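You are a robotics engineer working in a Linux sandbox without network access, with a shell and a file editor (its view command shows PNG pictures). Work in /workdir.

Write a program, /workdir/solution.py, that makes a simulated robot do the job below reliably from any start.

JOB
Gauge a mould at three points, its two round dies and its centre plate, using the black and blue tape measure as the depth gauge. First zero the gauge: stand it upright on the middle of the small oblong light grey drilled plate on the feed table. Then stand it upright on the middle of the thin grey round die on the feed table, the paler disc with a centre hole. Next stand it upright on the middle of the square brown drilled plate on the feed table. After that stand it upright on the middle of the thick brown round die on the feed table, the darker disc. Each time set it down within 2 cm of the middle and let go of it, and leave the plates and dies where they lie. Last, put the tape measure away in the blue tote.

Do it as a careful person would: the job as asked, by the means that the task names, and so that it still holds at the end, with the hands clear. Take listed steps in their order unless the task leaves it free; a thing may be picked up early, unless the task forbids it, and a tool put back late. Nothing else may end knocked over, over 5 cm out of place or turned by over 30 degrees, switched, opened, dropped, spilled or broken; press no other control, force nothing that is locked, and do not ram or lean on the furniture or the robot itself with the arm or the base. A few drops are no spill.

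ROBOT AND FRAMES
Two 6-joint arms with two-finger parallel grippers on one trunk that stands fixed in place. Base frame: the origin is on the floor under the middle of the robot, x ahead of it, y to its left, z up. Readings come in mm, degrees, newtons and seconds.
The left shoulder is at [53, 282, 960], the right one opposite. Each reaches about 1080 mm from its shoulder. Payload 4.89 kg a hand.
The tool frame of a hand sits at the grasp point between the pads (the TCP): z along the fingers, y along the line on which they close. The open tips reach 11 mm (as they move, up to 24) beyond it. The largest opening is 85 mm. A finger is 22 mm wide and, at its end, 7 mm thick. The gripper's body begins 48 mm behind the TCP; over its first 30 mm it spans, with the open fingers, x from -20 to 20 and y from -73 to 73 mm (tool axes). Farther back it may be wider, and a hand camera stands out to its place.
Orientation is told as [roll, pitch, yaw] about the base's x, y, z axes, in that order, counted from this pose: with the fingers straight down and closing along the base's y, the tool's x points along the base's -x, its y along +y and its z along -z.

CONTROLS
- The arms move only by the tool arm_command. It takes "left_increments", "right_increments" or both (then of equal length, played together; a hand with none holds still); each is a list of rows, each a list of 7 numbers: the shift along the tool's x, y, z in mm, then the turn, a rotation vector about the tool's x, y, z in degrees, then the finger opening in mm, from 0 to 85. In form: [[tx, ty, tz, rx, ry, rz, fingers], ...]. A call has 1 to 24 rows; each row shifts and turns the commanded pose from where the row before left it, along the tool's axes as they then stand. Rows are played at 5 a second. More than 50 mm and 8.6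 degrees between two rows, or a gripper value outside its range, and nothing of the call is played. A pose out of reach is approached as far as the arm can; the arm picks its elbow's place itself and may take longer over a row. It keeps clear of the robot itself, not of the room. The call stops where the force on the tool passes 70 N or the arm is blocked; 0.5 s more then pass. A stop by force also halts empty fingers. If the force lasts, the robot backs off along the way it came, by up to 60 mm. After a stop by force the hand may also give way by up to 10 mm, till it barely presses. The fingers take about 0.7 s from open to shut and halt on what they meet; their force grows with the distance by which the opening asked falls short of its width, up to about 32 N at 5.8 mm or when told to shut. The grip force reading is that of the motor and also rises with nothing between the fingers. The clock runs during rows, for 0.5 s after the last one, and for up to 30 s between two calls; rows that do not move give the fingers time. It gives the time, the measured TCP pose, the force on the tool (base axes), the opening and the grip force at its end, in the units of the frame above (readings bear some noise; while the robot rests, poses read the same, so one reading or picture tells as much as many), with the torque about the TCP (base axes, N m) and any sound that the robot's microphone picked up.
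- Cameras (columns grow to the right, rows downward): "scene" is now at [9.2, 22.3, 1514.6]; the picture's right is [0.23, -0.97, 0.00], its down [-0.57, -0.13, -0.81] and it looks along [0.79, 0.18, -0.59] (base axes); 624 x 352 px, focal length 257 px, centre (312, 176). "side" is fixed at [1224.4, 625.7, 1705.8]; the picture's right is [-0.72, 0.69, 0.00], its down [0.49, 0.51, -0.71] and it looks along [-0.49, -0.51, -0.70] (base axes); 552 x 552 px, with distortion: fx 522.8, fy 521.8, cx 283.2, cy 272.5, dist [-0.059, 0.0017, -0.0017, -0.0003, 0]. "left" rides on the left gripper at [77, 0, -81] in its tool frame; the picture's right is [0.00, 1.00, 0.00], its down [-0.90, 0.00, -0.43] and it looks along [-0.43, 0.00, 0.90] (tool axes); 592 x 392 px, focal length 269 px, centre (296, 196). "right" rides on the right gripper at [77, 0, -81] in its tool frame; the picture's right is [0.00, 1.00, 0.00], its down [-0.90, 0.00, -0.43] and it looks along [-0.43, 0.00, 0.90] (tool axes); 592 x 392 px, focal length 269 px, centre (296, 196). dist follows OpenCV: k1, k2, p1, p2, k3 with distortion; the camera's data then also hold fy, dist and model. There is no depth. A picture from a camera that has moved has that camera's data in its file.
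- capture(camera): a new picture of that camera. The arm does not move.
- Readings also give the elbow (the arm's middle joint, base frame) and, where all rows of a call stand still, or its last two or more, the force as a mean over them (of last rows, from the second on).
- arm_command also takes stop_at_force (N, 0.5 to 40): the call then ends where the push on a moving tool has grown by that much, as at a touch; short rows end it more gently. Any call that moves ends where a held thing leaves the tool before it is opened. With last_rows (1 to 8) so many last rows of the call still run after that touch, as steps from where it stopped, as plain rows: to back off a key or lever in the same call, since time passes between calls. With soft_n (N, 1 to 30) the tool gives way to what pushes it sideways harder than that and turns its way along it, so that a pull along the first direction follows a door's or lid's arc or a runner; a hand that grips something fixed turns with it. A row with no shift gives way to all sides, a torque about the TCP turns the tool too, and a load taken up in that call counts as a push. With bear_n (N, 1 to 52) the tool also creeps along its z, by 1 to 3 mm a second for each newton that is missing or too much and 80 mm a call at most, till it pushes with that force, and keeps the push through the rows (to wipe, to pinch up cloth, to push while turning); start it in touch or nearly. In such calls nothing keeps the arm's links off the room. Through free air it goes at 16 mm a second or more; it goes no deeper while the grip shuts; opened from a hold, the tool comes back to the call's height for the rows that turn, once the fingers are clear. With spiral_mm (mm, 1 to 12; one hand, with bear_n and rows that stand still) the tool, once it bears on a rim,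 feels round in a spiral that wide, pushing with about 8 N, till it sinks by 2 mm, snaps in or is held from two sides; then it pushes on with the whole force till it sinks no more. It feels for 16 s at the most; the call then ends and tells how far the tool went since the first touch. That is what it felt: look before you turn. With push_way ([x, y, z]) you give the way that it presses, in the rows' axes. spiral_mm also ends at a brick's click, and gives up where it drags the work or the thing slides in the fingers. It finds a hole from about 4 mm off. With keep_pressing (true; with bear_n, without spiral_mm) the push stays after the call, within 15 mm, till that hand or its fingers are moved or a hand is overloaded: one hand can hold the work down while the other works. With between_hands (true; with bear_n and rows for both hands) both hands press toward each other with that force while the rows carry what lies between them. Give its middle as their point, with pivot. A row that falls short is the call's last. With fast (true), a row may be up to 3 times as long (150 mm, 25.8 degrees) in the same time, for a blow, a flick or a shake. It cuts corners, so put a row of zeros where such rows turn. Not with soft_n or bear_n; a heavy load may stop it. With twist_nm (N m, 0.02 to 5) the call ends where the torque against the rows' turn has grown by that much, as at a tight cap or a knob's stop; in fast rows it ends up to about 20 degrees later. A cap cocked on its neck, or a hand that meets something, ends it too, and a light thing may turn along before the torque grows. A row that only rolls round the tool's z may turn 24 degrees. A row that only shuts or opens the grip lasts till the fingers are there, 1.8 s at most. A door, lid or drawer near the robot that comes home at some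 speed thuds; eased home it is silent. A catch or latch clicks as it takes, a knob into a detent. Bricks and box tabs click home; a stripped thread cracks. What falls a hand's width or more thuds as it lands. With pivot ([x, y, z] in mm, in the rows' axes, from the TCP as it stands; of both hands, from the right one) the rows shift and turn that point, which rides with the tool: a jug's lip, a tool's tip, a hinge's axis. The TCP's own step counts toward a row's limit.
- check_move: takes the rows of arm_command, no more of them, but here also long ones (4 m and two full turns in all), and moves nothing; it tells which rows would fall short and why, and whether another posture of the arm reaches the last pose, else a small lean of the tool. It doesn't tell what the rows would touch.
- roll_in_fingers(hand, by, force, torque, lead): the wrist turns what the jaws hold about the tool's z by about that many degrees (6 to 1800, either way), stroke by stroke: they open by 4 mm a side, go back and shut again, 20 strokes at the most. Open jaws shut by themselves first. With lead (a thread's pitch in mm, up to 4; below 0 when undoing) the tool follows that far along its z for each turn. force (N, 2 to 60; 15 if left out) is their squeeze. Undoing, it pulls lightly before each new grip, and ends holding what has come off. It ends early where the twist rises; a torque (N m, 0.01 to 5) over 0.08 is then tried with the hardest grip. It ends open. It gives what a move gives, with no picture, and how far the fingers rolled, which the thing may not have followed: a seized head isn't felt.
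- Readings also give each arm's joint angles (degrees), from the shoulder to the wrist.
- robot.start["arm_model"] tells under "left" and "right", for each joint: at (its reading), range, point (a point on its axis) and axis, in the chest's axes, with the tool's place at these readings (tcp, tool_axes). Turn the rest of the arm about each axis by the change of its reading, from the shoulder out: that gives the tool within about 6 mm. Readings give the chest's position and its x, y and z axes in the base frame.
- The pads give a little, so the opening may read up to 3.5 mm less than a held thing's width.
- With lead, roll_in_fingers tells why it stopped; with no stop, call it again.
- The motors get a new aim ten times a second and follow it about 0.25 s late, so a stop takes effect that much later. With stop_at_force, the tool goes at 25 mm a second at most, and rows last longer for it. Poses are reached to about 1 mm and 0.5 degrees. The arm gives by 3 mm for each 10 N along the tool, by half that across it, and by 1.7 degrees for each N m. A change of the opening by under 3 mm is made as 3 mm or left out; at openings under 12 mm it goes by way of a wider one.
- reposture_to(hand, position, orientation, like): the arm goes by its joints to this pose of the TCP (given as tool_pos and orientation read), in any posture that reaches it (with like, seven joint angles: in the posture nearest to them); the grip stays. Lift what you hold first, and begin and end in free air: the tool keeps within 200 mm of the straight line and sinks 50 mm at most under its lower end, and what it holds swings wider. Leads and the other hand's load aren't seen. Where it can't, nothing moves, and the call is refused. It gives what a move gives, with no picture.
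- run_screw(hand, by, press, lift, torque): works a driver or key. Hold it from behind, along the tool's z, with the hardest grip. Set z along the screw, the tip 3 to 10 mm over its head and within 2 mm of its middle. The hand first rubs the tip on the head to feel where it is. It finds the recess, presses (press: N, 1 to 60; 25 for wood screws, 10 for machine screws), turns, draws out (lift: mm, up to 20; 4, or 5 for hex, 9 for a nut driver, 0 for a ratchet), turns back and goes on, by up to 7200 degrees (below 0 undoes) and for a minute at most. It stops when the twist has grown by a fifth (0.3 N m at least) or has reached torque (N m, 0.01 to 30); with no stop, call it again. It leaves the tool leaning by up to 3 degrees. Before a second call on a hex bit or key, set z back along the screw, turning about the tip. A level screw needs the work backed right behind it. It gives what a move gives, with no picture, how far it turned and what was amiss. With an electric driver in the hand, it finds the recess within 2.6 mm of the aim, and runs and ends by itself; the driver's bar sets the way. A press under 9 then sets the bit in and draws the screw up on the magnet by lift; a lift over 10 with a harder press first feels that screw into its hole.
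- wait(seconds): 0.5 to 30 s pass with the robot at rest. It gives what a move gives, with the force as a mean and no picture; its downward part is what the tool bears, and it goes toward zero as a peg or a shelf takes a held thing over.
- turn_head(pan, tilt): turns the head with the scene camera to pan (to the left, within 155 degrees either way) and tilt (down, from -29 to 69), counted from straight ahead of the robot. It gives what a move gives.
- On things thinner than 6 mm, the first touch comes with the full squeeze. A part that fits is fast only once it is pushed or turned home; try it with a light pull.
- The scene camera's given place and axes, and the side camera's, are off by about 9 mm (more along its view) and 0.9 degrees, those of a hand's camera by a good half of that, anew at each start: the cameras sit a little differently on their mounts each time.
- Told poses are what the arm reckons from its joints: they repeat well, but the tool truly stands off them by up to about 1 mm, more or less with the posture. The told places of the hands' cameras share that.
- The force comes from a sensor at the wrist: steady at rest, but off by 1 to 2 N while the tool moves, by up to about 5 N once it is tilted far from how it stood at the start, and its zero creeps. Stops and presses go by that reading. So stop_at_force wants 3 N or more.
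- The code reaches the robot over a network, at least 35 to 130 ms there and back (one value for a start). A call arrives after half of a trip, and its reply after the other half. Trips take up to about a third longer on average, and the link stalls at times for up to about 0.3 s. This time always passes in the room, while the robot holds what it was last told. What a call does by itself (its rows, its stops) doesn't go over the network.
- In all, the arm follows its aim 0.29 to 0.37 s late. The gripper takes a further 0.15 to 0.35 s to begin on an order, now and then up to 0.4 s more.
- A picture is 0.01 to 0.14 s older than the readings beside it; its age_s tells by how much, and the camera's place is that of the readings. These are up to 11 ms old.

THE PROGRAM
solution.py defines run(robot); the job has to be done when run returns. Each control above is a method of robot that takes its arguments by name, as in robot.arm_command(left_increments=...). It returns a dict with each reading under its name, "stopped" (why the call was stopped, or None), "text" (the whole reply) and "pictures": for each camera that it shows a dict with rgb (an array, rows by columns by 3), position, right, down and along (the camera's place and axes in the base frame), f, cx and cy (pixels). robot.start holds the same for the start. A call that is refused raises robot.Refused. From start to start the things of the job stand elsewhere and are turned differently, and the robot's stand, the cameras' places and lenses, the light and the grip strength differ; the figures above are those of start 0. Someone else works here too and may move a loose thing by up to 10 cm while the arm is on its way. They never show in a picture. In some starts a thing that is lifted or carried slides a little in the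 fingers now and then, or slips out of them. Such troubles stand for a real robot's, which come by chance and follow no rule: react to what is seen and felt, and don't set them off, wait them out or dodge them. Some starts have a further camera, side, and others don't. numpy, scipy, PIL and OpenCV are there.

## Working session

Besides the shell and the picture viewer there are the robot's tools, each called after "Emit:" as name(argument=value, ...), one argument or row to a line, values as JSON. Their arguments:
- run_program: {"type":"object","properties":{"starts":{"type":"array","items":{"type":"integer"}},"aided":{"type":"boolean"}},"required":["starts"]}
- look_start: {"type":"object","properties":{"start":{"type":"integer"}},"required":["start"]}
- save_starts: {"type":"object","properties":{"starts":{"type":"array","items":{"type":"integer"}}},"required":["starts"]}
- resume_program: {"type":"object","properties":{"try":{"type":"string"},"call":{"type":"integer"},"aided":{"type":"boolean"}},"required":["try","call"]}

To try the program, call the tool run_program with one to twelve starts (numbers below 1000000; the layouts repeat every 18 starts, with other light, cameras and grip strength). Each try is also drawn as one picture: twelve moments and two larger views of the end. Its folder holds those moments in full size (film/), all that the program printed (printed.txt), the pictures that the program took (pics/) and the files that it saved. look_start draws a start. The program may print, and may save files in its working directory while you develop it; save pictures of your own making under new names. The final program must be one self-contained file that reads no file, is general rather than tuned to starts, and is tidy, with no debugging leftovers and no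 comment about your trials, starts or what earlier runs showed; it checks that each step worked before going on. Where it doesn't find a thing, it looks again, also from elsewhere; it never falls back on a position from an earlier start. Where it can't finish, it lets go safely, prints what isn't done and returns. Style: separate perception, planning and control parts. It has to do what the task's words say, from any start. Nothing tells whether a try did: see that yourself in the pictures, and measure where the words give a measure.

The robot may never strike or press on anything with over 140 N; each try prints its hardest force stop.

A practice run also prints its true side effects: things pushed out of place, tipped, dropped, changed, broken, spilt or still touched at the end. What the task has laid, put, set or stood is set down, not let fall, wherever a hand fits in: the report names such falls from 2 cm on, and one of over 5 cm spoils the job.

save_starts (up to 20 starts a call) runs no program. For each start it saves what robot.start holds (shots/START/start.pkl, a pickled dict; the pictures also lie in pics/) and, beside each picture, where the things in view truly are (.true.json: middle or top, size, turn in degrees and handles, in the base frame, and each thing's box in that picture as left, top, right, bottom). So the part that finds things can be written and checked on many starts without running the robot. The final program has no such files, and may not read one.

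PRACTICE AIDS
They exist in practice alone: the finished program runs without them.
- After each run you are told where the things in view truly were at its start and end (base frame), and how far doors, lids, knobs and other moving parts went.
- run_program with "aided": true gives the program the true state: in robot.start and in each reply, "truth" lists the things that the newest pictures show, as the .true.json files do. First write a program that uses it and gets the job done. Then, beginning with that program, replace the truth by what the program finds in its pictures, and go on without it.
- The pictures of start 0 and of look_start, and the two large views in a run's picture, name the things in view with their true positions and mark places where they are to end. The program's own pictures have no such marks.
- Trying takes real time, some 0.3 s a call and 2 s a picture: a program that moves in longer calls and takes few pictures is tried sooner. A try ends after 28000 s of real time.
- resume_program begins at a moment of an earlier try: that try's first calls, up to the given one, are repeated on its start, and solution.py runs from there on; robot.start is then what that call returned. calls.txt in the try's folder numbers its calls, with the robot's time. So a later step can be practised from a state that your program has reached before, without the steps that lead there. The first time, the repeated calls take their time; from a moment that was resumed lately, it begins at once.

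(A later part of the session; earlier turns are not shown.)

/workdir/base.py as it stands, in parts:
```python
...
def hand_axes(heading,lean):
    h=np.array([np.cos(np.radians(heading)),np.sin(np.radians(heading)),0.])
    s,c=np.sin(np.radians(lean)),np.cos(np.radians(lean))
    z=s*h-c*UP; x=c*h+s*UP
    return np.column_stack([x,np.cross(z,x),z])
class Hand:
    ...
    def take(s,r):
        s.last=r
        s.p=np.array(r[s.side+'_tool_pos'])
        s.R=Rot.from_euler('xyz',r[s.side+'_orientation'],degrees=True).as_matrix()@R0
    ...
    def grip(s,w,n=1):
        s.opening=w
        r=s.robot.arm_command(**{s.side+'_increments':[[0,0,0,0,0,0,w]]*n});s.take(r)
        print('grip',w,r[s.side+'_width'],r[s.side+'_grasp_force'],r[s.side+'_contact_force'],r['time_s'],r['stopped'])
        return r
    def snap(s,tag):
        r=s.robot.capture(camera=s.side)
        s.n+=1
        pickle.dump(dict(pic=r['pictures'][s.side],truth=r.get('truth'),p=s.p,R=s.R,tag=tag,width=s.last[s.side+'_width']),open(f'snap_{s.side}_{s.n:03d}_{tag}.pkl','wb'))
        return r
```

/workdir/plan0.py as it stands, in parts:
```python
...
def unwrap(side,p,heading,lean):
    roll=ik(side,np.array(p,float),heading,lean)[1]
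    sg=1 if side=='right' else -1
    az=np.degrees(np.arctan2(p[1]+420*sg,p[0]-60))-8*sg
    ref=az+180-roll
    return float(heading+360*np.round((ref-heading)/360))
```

View /workdir/runs/003_start4/film.png

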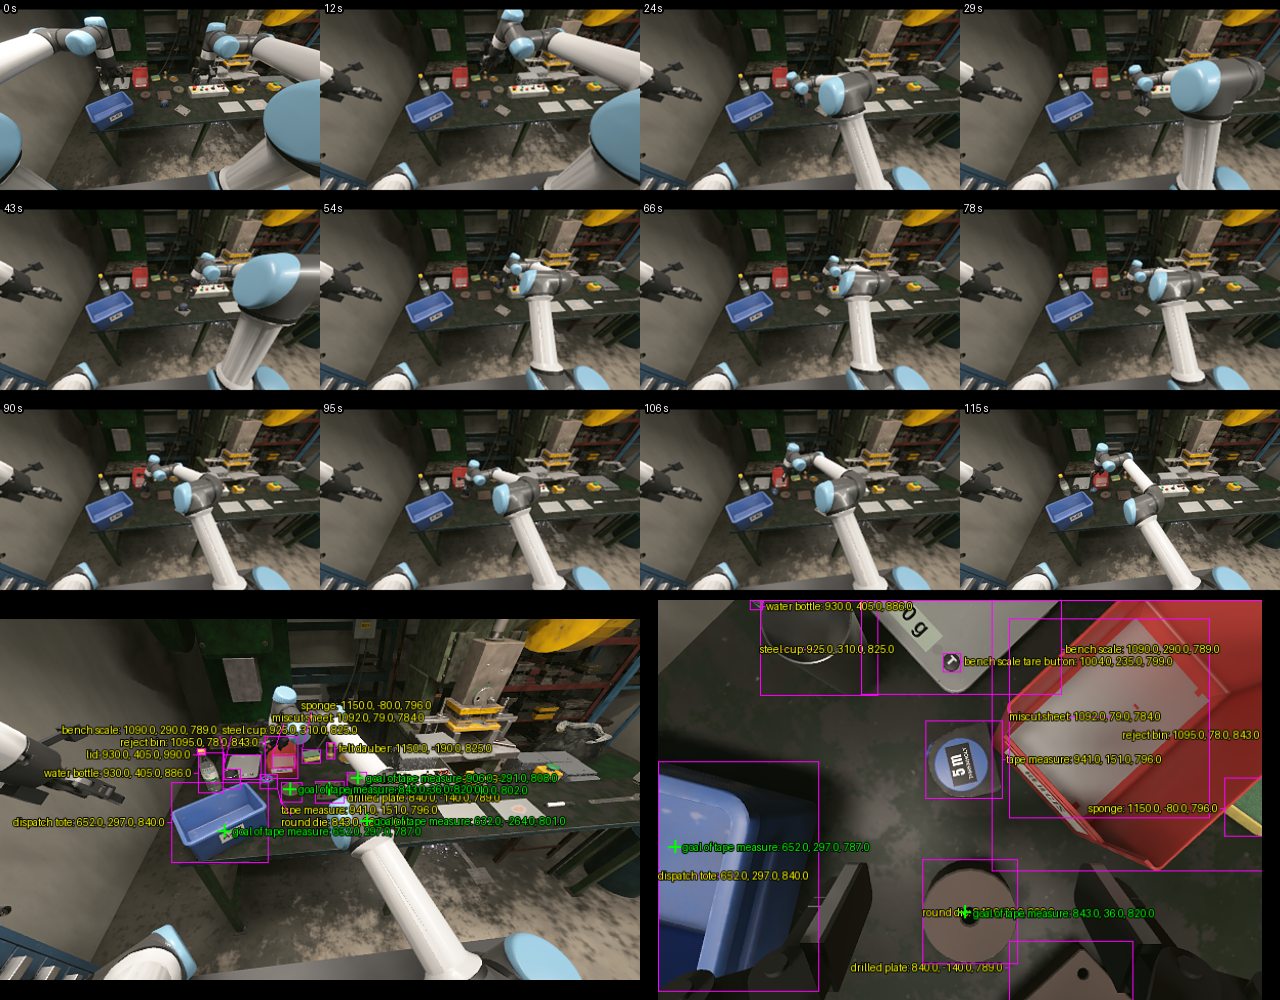

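```bash
cd /workdir; for i in 1 2 6; do echo "== $i"; grep -B3 -A4 -E '^LOST' runs/003_start$i/printed.txt | grep -v MOVED | sed -E 's/err .*\] \[([-0-9., ]*)\] ([0-9.]+) ([0-9.]+)$/F[\1] w\2 t\3/' | cut -c1-110; done; echo; grep -E 'TAPE (held|over|near)' runs/003_start3/printed.txt | cut -c1-100 | head -6
```

```text
== 1
grip 0 32.1 42.8 [0.1, -3.6, 4.7] 75.5 None
STOPPED stopped in row 3 (right hand): the held thing left the tool; the commanded pose is now the measured on
right go [918. -88. 897.] 65.0 40.0 F[0.8, -3.2, 2.6] w0.0 t76.9
LOST stopped in row 3 (right hand): the held thing left the tool; the commanded pose is now the measured one
grip 85 84.9 0.0 [0.7, -3.4, 2.8] 80.7 None
   TAPE lost [919.0, -86.0, 832.0] [72.0, 32.0, 67.0] -114.0 1 [798.0, 866.0]
   TAPE lost [919.0, -86.0, 832.0] [72.0, 32.0, 67.0] -114.0 1 [798.0, 866.0]
right go [918.  -88.1 976.5] 65.0 40.0 F[0.5, -2.9, 2.6] w84.9 t81.9
--
   TAPE held3 [923.0, -95.0, 832.0] [72.0, 32.0, 67.0] -115.0 1 [798.0, 866.0]
STOPPED stopped in row 1 (right hand): the held thing left the tool; the commanded pose is now the measured on
right go [907. 156. 897.] 50.0 40.0 F[1.0, -3.4, 2.9] w0.0 t89.7
LOST stopped in row 1 (right hand): the held thing left the tool; the commanded pose is now the measured one
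grip 85 85.2 0.1 [0.9, -3.6, 2.8] 93.7 None
   TAPE lost [923.0, -95.0, 832.0] [72.0, 32.0, 67.0] -115.0 1 [798.0, 866.0]
   TAPE lost [923.0, -95.0, 832.0] [72.0, 32.0, 67.0] -115.0 1 [798.0, 866.0]
Traceback (most recent call last):
== 2
STOPPED stopped in row 5 (right hand): the held thing left the tool; the commanded pose is now the measured on
right go [ 840. -140.  897.] 90.0 20.0 F[0.2, -0.3, 0.5] w0.0 t70.1
LOST stopped in row 5 (right hand): the held thing left the tool; the commanded pose is now the measured one
grip 85 85.3 0.0 [0.0, -0.1, 0.6] 73.9 None
   TAPE lost [897.0, -242.0, 840.0] [72.0, 32.0, 67.0] -91.0 1 [807.0, 874.0]
   TAPE lost [897.0, -242.0, 840.0] [72.0, 32.0, 67.0] -91.0 1 [807.0, 874.0]
right go [ 857.7 -172.7  978. ] 90.0 20.0 F[-0.1, -0.2, 0.6] w85.3 t75.1
== 6
STOPPED stopped in row 6 (right hand): the held thing left the tool; the commanded pose is now the measured on
right go [840. -40. 897.] 75.0 20.0 F[0.9, -1.0, -0.3] w0.0 t71.3
LOST stopped in row 6 (right hand): the held thing left the tool; the commanded pose is now the measured one
grip 85 84.8 0.1 [1.0, -1.3, -0.3] 75.2 None
   TAPE lost [849.0, -68.0, 832.0] [72.0, 32.0, 67.0] -94.0 1 [798.0, 866.0]
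   TAPE lost [849.0, -68.0, 832.0] [72.0, 32.0, 67.0] -94.0 1 [798.0, 866.0]
right go [839.7 -40.3 978.5] 75.0 20.0 F[1.0, -0.2, -0.6] w84.8 t76.4

   TAPE held0 [683.0, -44.0, 855.0] [72.0, 32.0, 67.0] -90.0 1 [821.0, 889.0]
   TAPE over0 [634.0, -191.0, 856.0] [72.0, 32.0, 67.0] -100.0 1 [822.0, 890.0]
   TAPE near0 [635.0, -191.0, 831.0] [72.0, 32.0, 67.0] -100.0 1 [798.0, 865.0]
   TAPE held1 [633.0, -190.0, 886.0] [72.0, 32.0, 67.0] -100.0 3 [851.0, 922.0]
   TAPE over1 [800.0, -294.0, 886.0] [72.0, 32.0, 67.0] -110.0 4 [850.0, 922.0]
   TAPE near1 [798.0, -294.0, 857.0] [72.0, 32.0, 67.0] -110.0 3 [821.0, 892.0]
```

```bash
cd /workdir; ls runs/003_start4/*fallen* runs/003_start4/*lost*; python3 - <<'E'
import pickle,glob,cv2,numpy as np
def proj(pic,P):
    d=np.array(P)-pic['position'];z=d@pic['along']
    return pic['cx']+pic['f']*(d@pic['right'])/z,pic['cy']+pic['f']*(d@pic['down'])/z,z
fs=glob.glob('runs/003_start4/*fallen*')[:1]+[glob.glob(f'runs/002_start0/*tape_{t}.pkl')[0] for t in('180_-20_70','180_0_70','30_0_120','90_25_70','135_0_70')]
ims=[]
for f in fs:
    d=pickle.load(open(f,'rb'));pic=d['pic']
    t=[t for t in d['truth'] if t['name']=='tape measure'][0]
    u,v,z=proj(pic,t['centre']);s=pic['f']/z
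    k=4/s
    M=np.array([[k,0,220-k*u],[0,k,220-k*v]])
    im=cv2.warpAffine(pic['rgb'][:,:,::-1],M,(440,440),flags=cv2.INTER_CUBIC)
    ims.append(np.clip((im/255.)**.7*290,0,255).astype('u1'))
cv2.imwrite('viz/a.png',np.vstack([np.hstack(ims[:3]),np.hstack(ims[3:])]))
E
```

```text
runs/003_start4/snap_right_028_lost.pkl
runs/003_start4/snap_right_029_fallen.pkl
runs/003_start4/snap_right_030_fallen.pkl
```

View /workdir/viz/a.png

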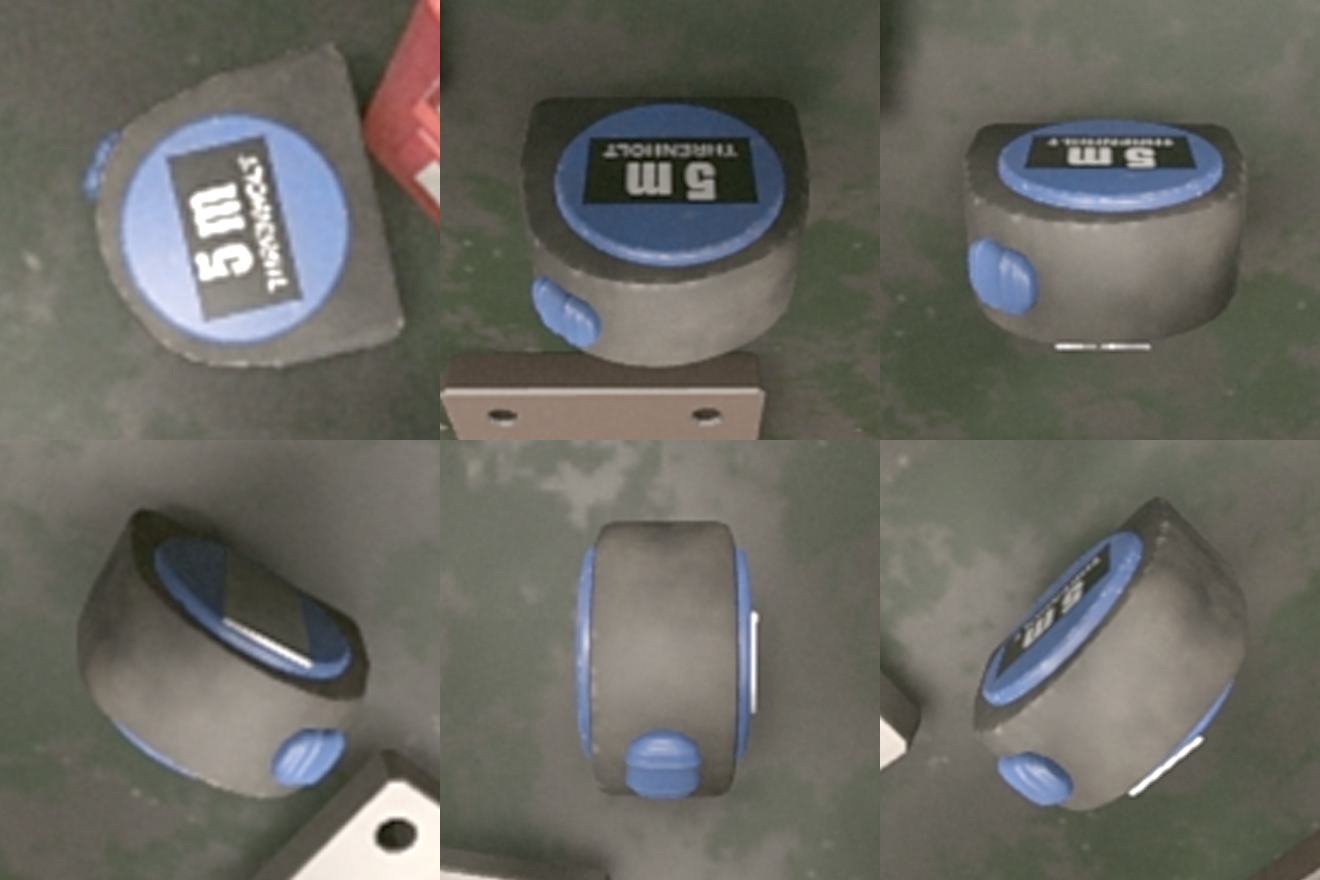

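```bash
cd /workdir; cat base.py plan0.py > solution.py; cat >> solution.py <<'E'
import sys
def run(robot):
    out=sys.stdout;sys.stdout=open('log.txt','w')
    R=Hand(robot,'right');L=Hand(robot,'left')
    def go(h,p,heading,lean,**kw): return h.go(p,unwrap(h.side,p,heading,lean),lean,**kw)
    def tape(r): return [t for t in r['truth'] if t['name']=='tape measure'][0]
    def both(tag):
        L.snap(tag);pickle.dump((R.p,R.R),open(f'rightpose_{tag}.pkl','wb'))
    L.go([420,330,1250])
    go(R,[520,-60,1000],90,0);R.go([520,-20,960],lean=90)
    go(L,[520,-60,1260],270,25.5)
    both('yz85');R.grip(55);both('yz55');R.grip(32);both('yz32');R.grip(85)
    R.take(robot.arm_command(right_increments=[[0,0,0,0,0,-7.5,85]]*12));both('xz85')
    R.grip(32);both('xz32');R.grip(85)
    R.take(robot.arm_command(right_increments=[[0,0,0,0,0,7.5,85]]*12))
    L.go([420,330,1250]);R.go([520,-60,1050],lean=0)
    c=np.array(tape(robot.start)['centre'])
    def views(c,tag):
        for hd,ln in((30,25),(90,25),(150,10),(210,0),(270,0),(330,25)):
            A=hand_axes(hd,ln);go(R,c-A@np.array([-.43,0,.9])*200-A@np.array([77,0,-81.]),hd,ln);t=tape(R.snap(tag))
        print(tag,t,file=out)
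    go(R,c+[0,0,130],180,-35);R.go(c+[0,0,2],step=10,stop_at_force=5);R.snap('lengthopen');r=R.grip(0);print(r['right_width'],file=out)
    R.go(c+[0,0,130]);R.snap('lengthheld')
    g=np.array([700,-330,780+18])
    go(R,g+[0,0,100],90,55);R.go(g+[0,0,25]);r=R.go(g-[0,0,10],step=3,stop_at_force=4);print(R.p,r['stopped'][:30],file=out)
    p=R.p.copy();R.grip(85);R.go(R.p+[0,0,100]);views(g,'lying')
    go(R,p+[0,0,100],90,55);R.go(p,step=10,stop_at_force=5);r=R.grip(0);print(r['right_width'],file=out)
    R.go(p+[0,0,120]);go(R,g+[0,0,120],90,-35);R.go(g+[0,0,50]);r=R.go(g,step=3,stop_at_force=4);print(R.p,r['stopped'][:30],file=out)
    R.grip(85);R.go(R.p+[0,0,100]);views(g+[0,0,15],'erected')
    go(R,g+[0,0,120],270,-35);R.go(g+[0,0,17],step=10,stop_at_force=5);r=R.grip(0);print(r['right_width'],file=out)
    R.go(g+[0,0,120]);go(R,g+[0,0,100],90,55);R.go(g+[0,0,25]);r=R.go(g-[0,0,10],step=3,stop_at_force=4);print(R.p,r['stopped'][:30],file=out)
    R.grip(85);R.go(R.p+[0,0,100]);views(g,'lyingB')
    sys.stdout.flush();sys.stdout=out
E
```

```text
(no output)
```

Emit:
run_program(
  starts=[15],
  aided=true,
)

```text
start 15: the program crashed; ended at 49 s after 26 calls; force stops 0; side effects: none; picture: runs/004_start15/film.png
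truly, at the start (base frame, mm): tape measure middle [729.0, 68.0, 813.0], turned -90.0 degrees; drilled plate middle [730.0, -110.0, 789.0], turned -90.0 degrees; round die middle [747.0, -239.0, 794.0], turned 91.0 degrees; drilled plate middle [952.0, -85.0, 789.0], turned -121.0 degrees; round die middle [926.0, 95.0, 800.0], turned 96.0 degrees; dispatch tote middle [739.0, 382.0, 840.0], turned 90.0 degrees
truly, at the end (base frame, mm): tape measure middle [677.0, 6.0, 814.0], turned 109.0 degrees; drilled plate middle [730.0, -110.0, 789.0], turned -90.0 degrees; round die middle [747.0, -239.0, 794.0], turned 91.0 degrees; drilled plate middle [952.0, -85.0, 789.0], turned -121.0 degrees; round die middle [926.0, 95.0, 800.0], turned 96.0 degrees; dispatch tote middle [739.0, 382.0, 840.0], turned 90.0 degrees; emergency stop knob middle [885.0, -320.0, 869.0], slid to 0.0 (shut 0.0, open 8.0); start button middle [870.0, -385.0, 852.0], slid to -0.0 (shut 0.0, open 5.0); stop button middle [870.0, -435.0, 852.0], slid to -0.0 (shut 0.0, open 5.0)
truly, parts that move: emergency stop knob slides from 0 (shut) to 8 (open) mm: 0 at the start, 0 to 0 on the way, 0 at the end; bench scale tare button slides from 0 (shut) to 2 (open) mm: -0 at the start, -0 to -0 on the way, -0 at the end; start button slides from 0 (shut) to 5 (open) mm: -0 at the start, -0 to -0 on the way, -0 at the end; stop button slides from 0 (shut) to 5 (open) mm: -0 at the start, -0 to -0 on the way, -0 at the end
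72.0
Traceback (most recent call last):
  File "solution.py", line 117, in run
    go(R,g+[0,0,100],90,55);R.go(g+[0,0,25]);r=R.go(g-[0,0,10],step=3,stop_at_force=4);print(R.p,r['stopped'][:30],file=out)
                            ~~~~^^^^^^^^^^^^
  File "solution.py", line 30, in go
    r=s.robot.arm_command(**{s.side+'_increments':s.rows(poses[i:i+24])},**kw);s.take(r)
Refused: row 1 steps farther than a row can; nothing moved
```

```bash
cd /workdir; tail -5 runs/004_start15/log.txt | cut -c1-200; python3 - <<'E'
import pickle,glob,cv2,numpy as np
ims=[]
for tag in('yz85','yz55','yz32','xz85','xz32'):
    d=pickle.load(open(glob.glob(f'runs/004_start15/snap*{tag}.pkl')[0],'rb'));pic=d['pic']
    p,R=pickle.load(open(f'runs/004_start15/rightpose_{tag}.pkl','rb'))
    a=R[:,1] if tag[0]=='y' else R[:,0]
    zz,aa=np.meshgrid(np.arange(-260,40,.5),np.arange(-100,120,.5))
    P=p+zz[...,None]*R[:,2]+aa[...,None]*a
    dd=P-pic['position'];z=dd@pic['along']
    im=cv2.remap(pic['rgb'][:,:,::-1].copy(),(pic['cx']+pic['f']*(dd@pic['right'])/z).astype('f4'),(pic['cy']+pic['f']*(dd@pic['down'])/z).astype('f4'),cv2.INTER_CUBIC)
    im=np.clip((im/255.)**.6*290,0,255).astype('u1')
    for v in range(-250,40,50):
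        cv2.line(im,((v+260)*2,0),((v+260)*2,440),(0,255,255),1);cv2.putText(im,str(v),((v+260)*2+2,12),0,.4,(0,255,255))
    for v in range(-100,120,50):
        cv2.line(im,(0,(v+100)*2),(600,(v+100)*2),(0,255,255),1);cv2.putText(im,str(v),(570,(v+100)*2+12),0,.4,(0,255,255))
    ims.append(im)
ims=[ims[0],ims[2],ims[3],ims[4]]
cv2.imwrite('viz/a.png',np.vstack([np.hstack(ims[:2]),np.hstack(ims[2:])]))
E
```

```text
right go [729.  68. 815.] 180.0 -35 err [0.1 0.9 0. ] [ 0.2 -0.1 -0.2] [31.9, 51.3, 0.0, 80.8, 162.9, 107.4, 27.1] [-0.5, 0.2, -0.8] 85.2 42.9
grip 0 72.0 29.7 [-0.8, -0.2, -0.5] 45.2 None
right go [729.  68. 943.] 180.0 -35 err [ 0.6  0.4 -0.9] [-0.   0.   0.1] [31.9, 41.2, 0.0, 77.8, 149.7, 107.7, 27.0] [0.9, 0.5, -3.4] 72.0 46.7
STOPPED stopped in row 6 (right hand): the held thing left the tool; the commanded pose is now the measured one
right go [ 700. -330.  898.] 90.0 55 err [ 20.7 282.   31.8] [-26.1  56.9  61.5] [21.3, 37.6, 0.0, 73.2, 116.8, 96.5, 47.3] [0.2, 0.8, 0.3] 16.0 48.8
```

View /workdir/viz/a.png

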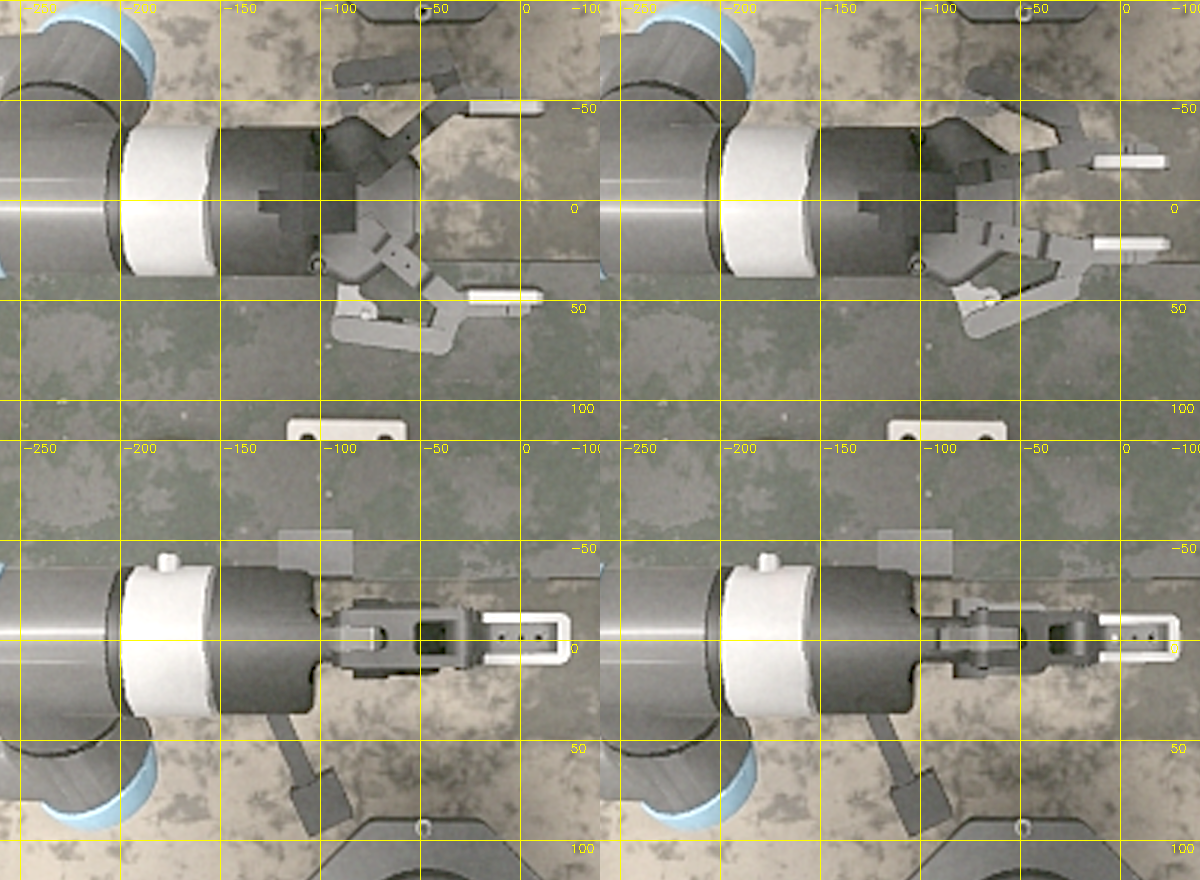

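```bash
cd /workdir; python3 - <<'E'
s=open('solution.py').read()
a=s.index("    go(R,[520,-60,1000],90,0)");b=s.index("    c=np.array(tape(robot.start)")
s=s[:a]+s[b:]
s=s.replace("[700,-330,780+18]","[730,-330,780+18]")
open('solution.py','w').write(s)
E
```

```text
(no output)
```

Emit:
run_program(
  starts=[0],
  aided=true,
)

```text
start 0: the program ran to its end; ended at 132 s after 68 calls; force stops 0; side effects: none; picture: runs/005_start0/film.png
truly, at the start (base frame, mm): tape measure middle [771.0, -66.0, 813.0], turned -90.0 degrees; drilled plate middle [697.0, -165.0, 789.0], turned 82.0 degrees; round die middle [951.0, -242.0, 794.0], turned -102.0 degrees; drilled plate middle [940.0, -90.0, 789.0], turned -90.0 degrees; round die middle [797.0, 106.0, 800.0], turned 124.0 degrees; dispatch tote middle [812.0, 374.0, 840.0], turned 64.0 degrees
truly, at the end (base frame, mm): tape measure middle [730.0, -328.0, 796.0], turned 0.0 degrees; drilled plate middle [697.0, -165.0, 789.0], turned 82.0 degrees; round die middle [951.0, -242.0, 794.0], turned -102.0 degrees; drilled plate middle [940.0, -90.0, 789.0], turned -90.0 degrees; round die middle [797.0, 106.0, 800.0], turned 124.0 degrees; dispatch tote middle [812.0, 374.0, 840.0], turned 64.0 degrees; emergency stop knob middle [935.0, -370.0, 869.0], slid to 0.0 (shut 0.0, open 8.0); start button middle [920.0, -435.0, 852.0], slid to -0.0 (shut 0.0, open 5.0); stop button middle [920.0, -485.0, 852.0], slid to -0.0 (shut 0.0, open 5.0); mode selector middle [930.0, -550.0, 854.0], turned to 0.0 degrees (shut 0.0, open 60.0); steel blank middle [740.0, -650.0, 780.0], turned -90.0 degrees; counter reset button middle [915.0, -645.0, 852.0], slid to -0.0 (shut 0.0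, open 5.0)
truly, parts that move: emergency stop knob slides from 0 (shut) to 8 (open) mm: 0 at the start, 0 to 0 on the way, 0 at the end; start button slides from 0 (shut) to 5 (open) mm: -0 at the start, -0 to -0 on the way, -0 at the end; stop button slides from 0 (shut) to 5 (open) mm: -0 at the start, -0 to -0 on the way, -0 at the end; mode selector turns from 0 (shut) to 60 (open) degrees: 0 at the start, 0 to 0 on the way, 0 at the end; counter reset button slides from 0 (shut) to 5 (open) mm: -0 at the start, -0 to -0 on the way, -0 at the end
72.0
[ 730.1 -329.5  798.5] stopped in row 11 (right hand)
lying {'name': 'tape measure', 'centre': [730.0, -328.0, 796.0], 'size': [72.0, 32.0, 67.0], 'yaw': 180.0, 'tilt': 90, 'foot_top_z': [780.0, 812.0]}
72.0
[ 729.4 -329.6  815. ] stopped in row 14 (right hand)
erected {'name': 'tape measure', 'centre': [729.0, -331.0, 813.0], 'size': [72.0, 32.0, 67.0], 'yaw': -180.0, 'tilt': 1, 'foot_top_z': [780.0, 847.0]}
72.0
[ 730.1 -328.9  798.7] stopped in row 10 (right hand)
lyingB {'name': 'tape measure', 'centre': [730.0, -328.0, 796.0], 'size': [72.0, 32.0, 67.0], 'yaw': 0.0, 'tilt': 90, 'foot_top_z': [780.0, 812.0]}
```

```bash
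cd /workdir; cat > tools.py <<'E'
import pickle,glob,cv2,numpy as np
def proj(pic,P):
    d=np.array(P)-pic['position'];z=d@pic['along']
    return pic['cx']+pic['f']*(d@pic['right'])/z,pic['cy']+pic['f']*(d@pic['down'])/z,z
def load(f): return pickle.load(open(f,'rb'))
def tr(d,name,h=None):
    return [t for t in d['truth'] if t['name']==name and (h is None or int(t['size'][2])==h)][0]
def ortho(pic,c,yaw,half,res):
    a,b=np.meshgrid(np.arange(-half,half,res),-np.arange(-half,half,res));y=np.radians(yaw)
    P=np.array(c)+a[...,None]*np.array([np.cos(y),np.sin(y),0])+b[...,None]*np.array([-np.sin(y),np.cos(y),0])
    u,v,_=proj(pic,P)
    return cv2.remap(pic['rgb'][:,:,::-1].copy(),u.astype('f4'),v.astype('f4'),cv2.INTER_CUBIC)
def grid(ims,n):
    ims=list(ims)
    while len(ims)%n: ims.append(ims[0]*0)
    return np.vstack([np.hstack(ims[i:i+n]) for i in range(0,len(ims),n)])
def gam(im): return np.clip((im/255.)**.7*280,0,255).astype('u1')
E
python3 - <<'E'
from tools import *
ims=[]
for f in sorted(glob.glob('runs/005_start0/*_lying.pkl'))[1:3]+sorted(glob.glob('runs/005_start0/*lyingB.pkl'))[1:3]:
    d=load(f);t=tr(d,'tape measure');ims.append(gam(ortho(d['pic'],[*t['centre'][:2],814],t['yaw'],50,.3125)))
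d=load(glob.glob('runs/003_start0/*right*survey*')[0])
for n,h in(('drilled plate',18),('drilled plate',19),('round die',27)):
    t=tr(d,n,h);ims.append(gam(ortho(d['pic'],[*t['centre'][:2],t['foot_top_z'][1]],t['yaw'],80,.5)))
d=load(glob.glob('runs/003_start3/*left*survey*')[0]);t=tr(d,'dispatch tote');ims.append(gam(ortho(d['pic'],[*t['centre'][:2],900],t['yaw'],200,1.25)))
cv2.imwrite('viz/a.png',grid(ims,4))
E
```

```text
(no output)
```

View /workdir/viz/a.png

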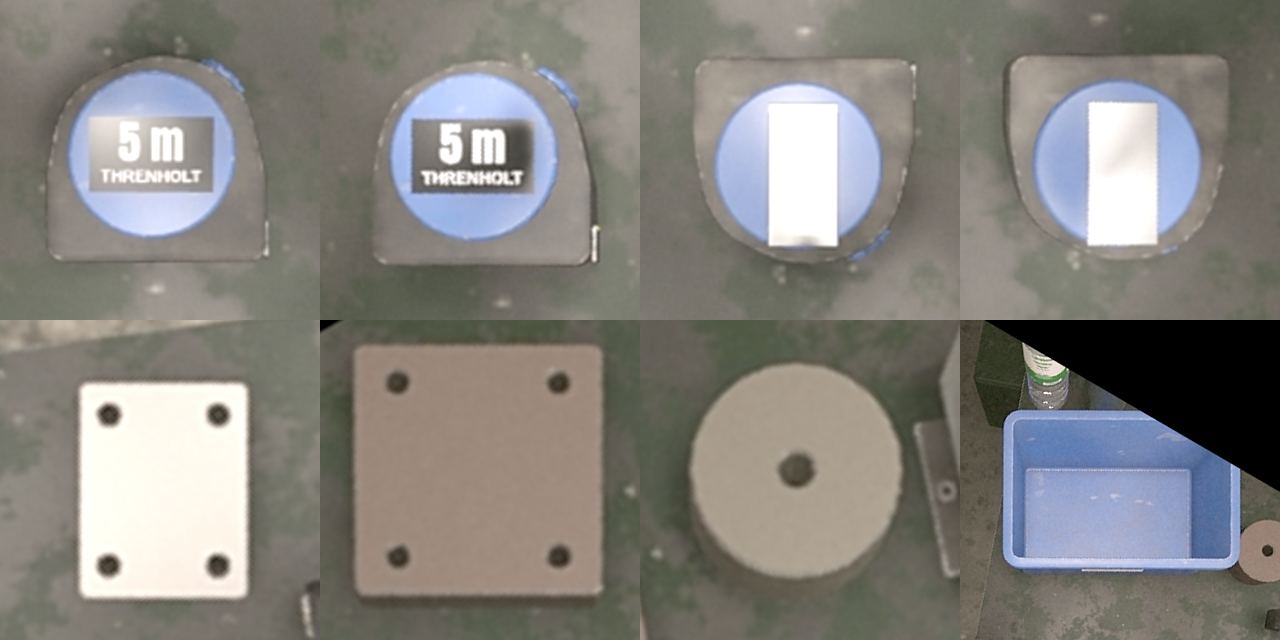

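```bash
cd /workdir; python3 - <<'E'
from tools import *
import json
rows={}
def add(pic,truth):
    for t in truth:
        if t['name'] not in('drilled plate','round die'):continue
        c=[*t['centre'][:2],t['foot_top_z'][1]];u,v,z=proj(pic,c)
        if not(40<u<550 and 30<v<235 or 215<u<380 and 30<v<360 and 0):continue
        o=ortho(pic,c,t['yaw'],100,2).astype(float)+4
        a,b=np.meshgrid(np.arange(-100,100,2),np.arange(-100,100,2));r=np.hypot(a,b)
        for nm,m in((t['name'][:5]+str(int(t['size'][2])),(r>20)&(r<38)),('table',(r>90)&(o.sum(-1)>15))):
            B,G,R=np.median(o[m],0);rows.setdefault(nm,[]).append((np.log(R/G),np.log(G/B),G))
for f in glob.glob('runs/003*/snap*survey*')+glob.glob('runs/003*/snap*pre0*')+glob.glob('runs/003*/snap*held*'):
    d=load(f);add(d['pic'],d['truth'])
for i in range(18):
    s=load(f'shots/{i}/start.pkl')
    for c in('left','right'):add(s['pictures'][c],json.load(open(f'shots/{i}/pics/000_{c}.true.json'))['things'])
for k,v in rows.items():
    print(k,len(v),np.percentile(v,[0,5,50,95,100],axis=0).T.round(2).tolist())
ims=[]
for i in (1,3,5,7):
    d=load(glob.glob(f'runs/003_start{i}/*right*survey*')[0]);im=cv2.GaussianBlur(d['pic']['rgb'].astype('f4'),(0,0),.8)
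    l=np.log(im+8);g=lambda x:np.clip(x,0,255).astype('u1')
    ims+=[g(128+400*(l[...,0]-l[...,1])),g(128+200*(l[...,2]-.5*l[...,0]-.5*l[...,1]))]
cv2.imwrite('viz/a.png',cv2.resize(grid(ims,4),None,fx=.7,fy=.7,interpolation=cv2.INTER_AREA))
E
```

```text
round27 16 [[-0.03, -0.02, 0.08, 0.11, 0.12], [0.06, 0.08, 0.13, 0.16, 0.16], [63.0, 63.0, 114.0, 126.0, 132.0]]
table 136 [[-0.11, -0.06, 0.0, 0.05, 0.22], [0.02, 0.1, 0.16, 0.21, 0.23], [45.0, 49.0, 59.5, 76.25, 90.0]]
drill19 34 [[-0.02, 0.03, 0.17, 0.2, 0.21], [0.08, 0.08, 0.13, 0.15, 0.16], [64.0, 72.25, 88.5, 101.0, 102.0]]
round39 25 [[0.03, 0.09, 0.18, 0.21, 0.21], [0.1, 0.1, 0.14, 0.16, 0.18], [48.0, 54.8, 86.0, 98.8, 107.0]]
drill18 61 [[-0.08, 0.01, 0.06, 0.1, 0.11], [0.01, 0.04, 0.07, 0.11, 0.11], [49.0, 60.0, 167.5, 223.0, 243.0]]
```

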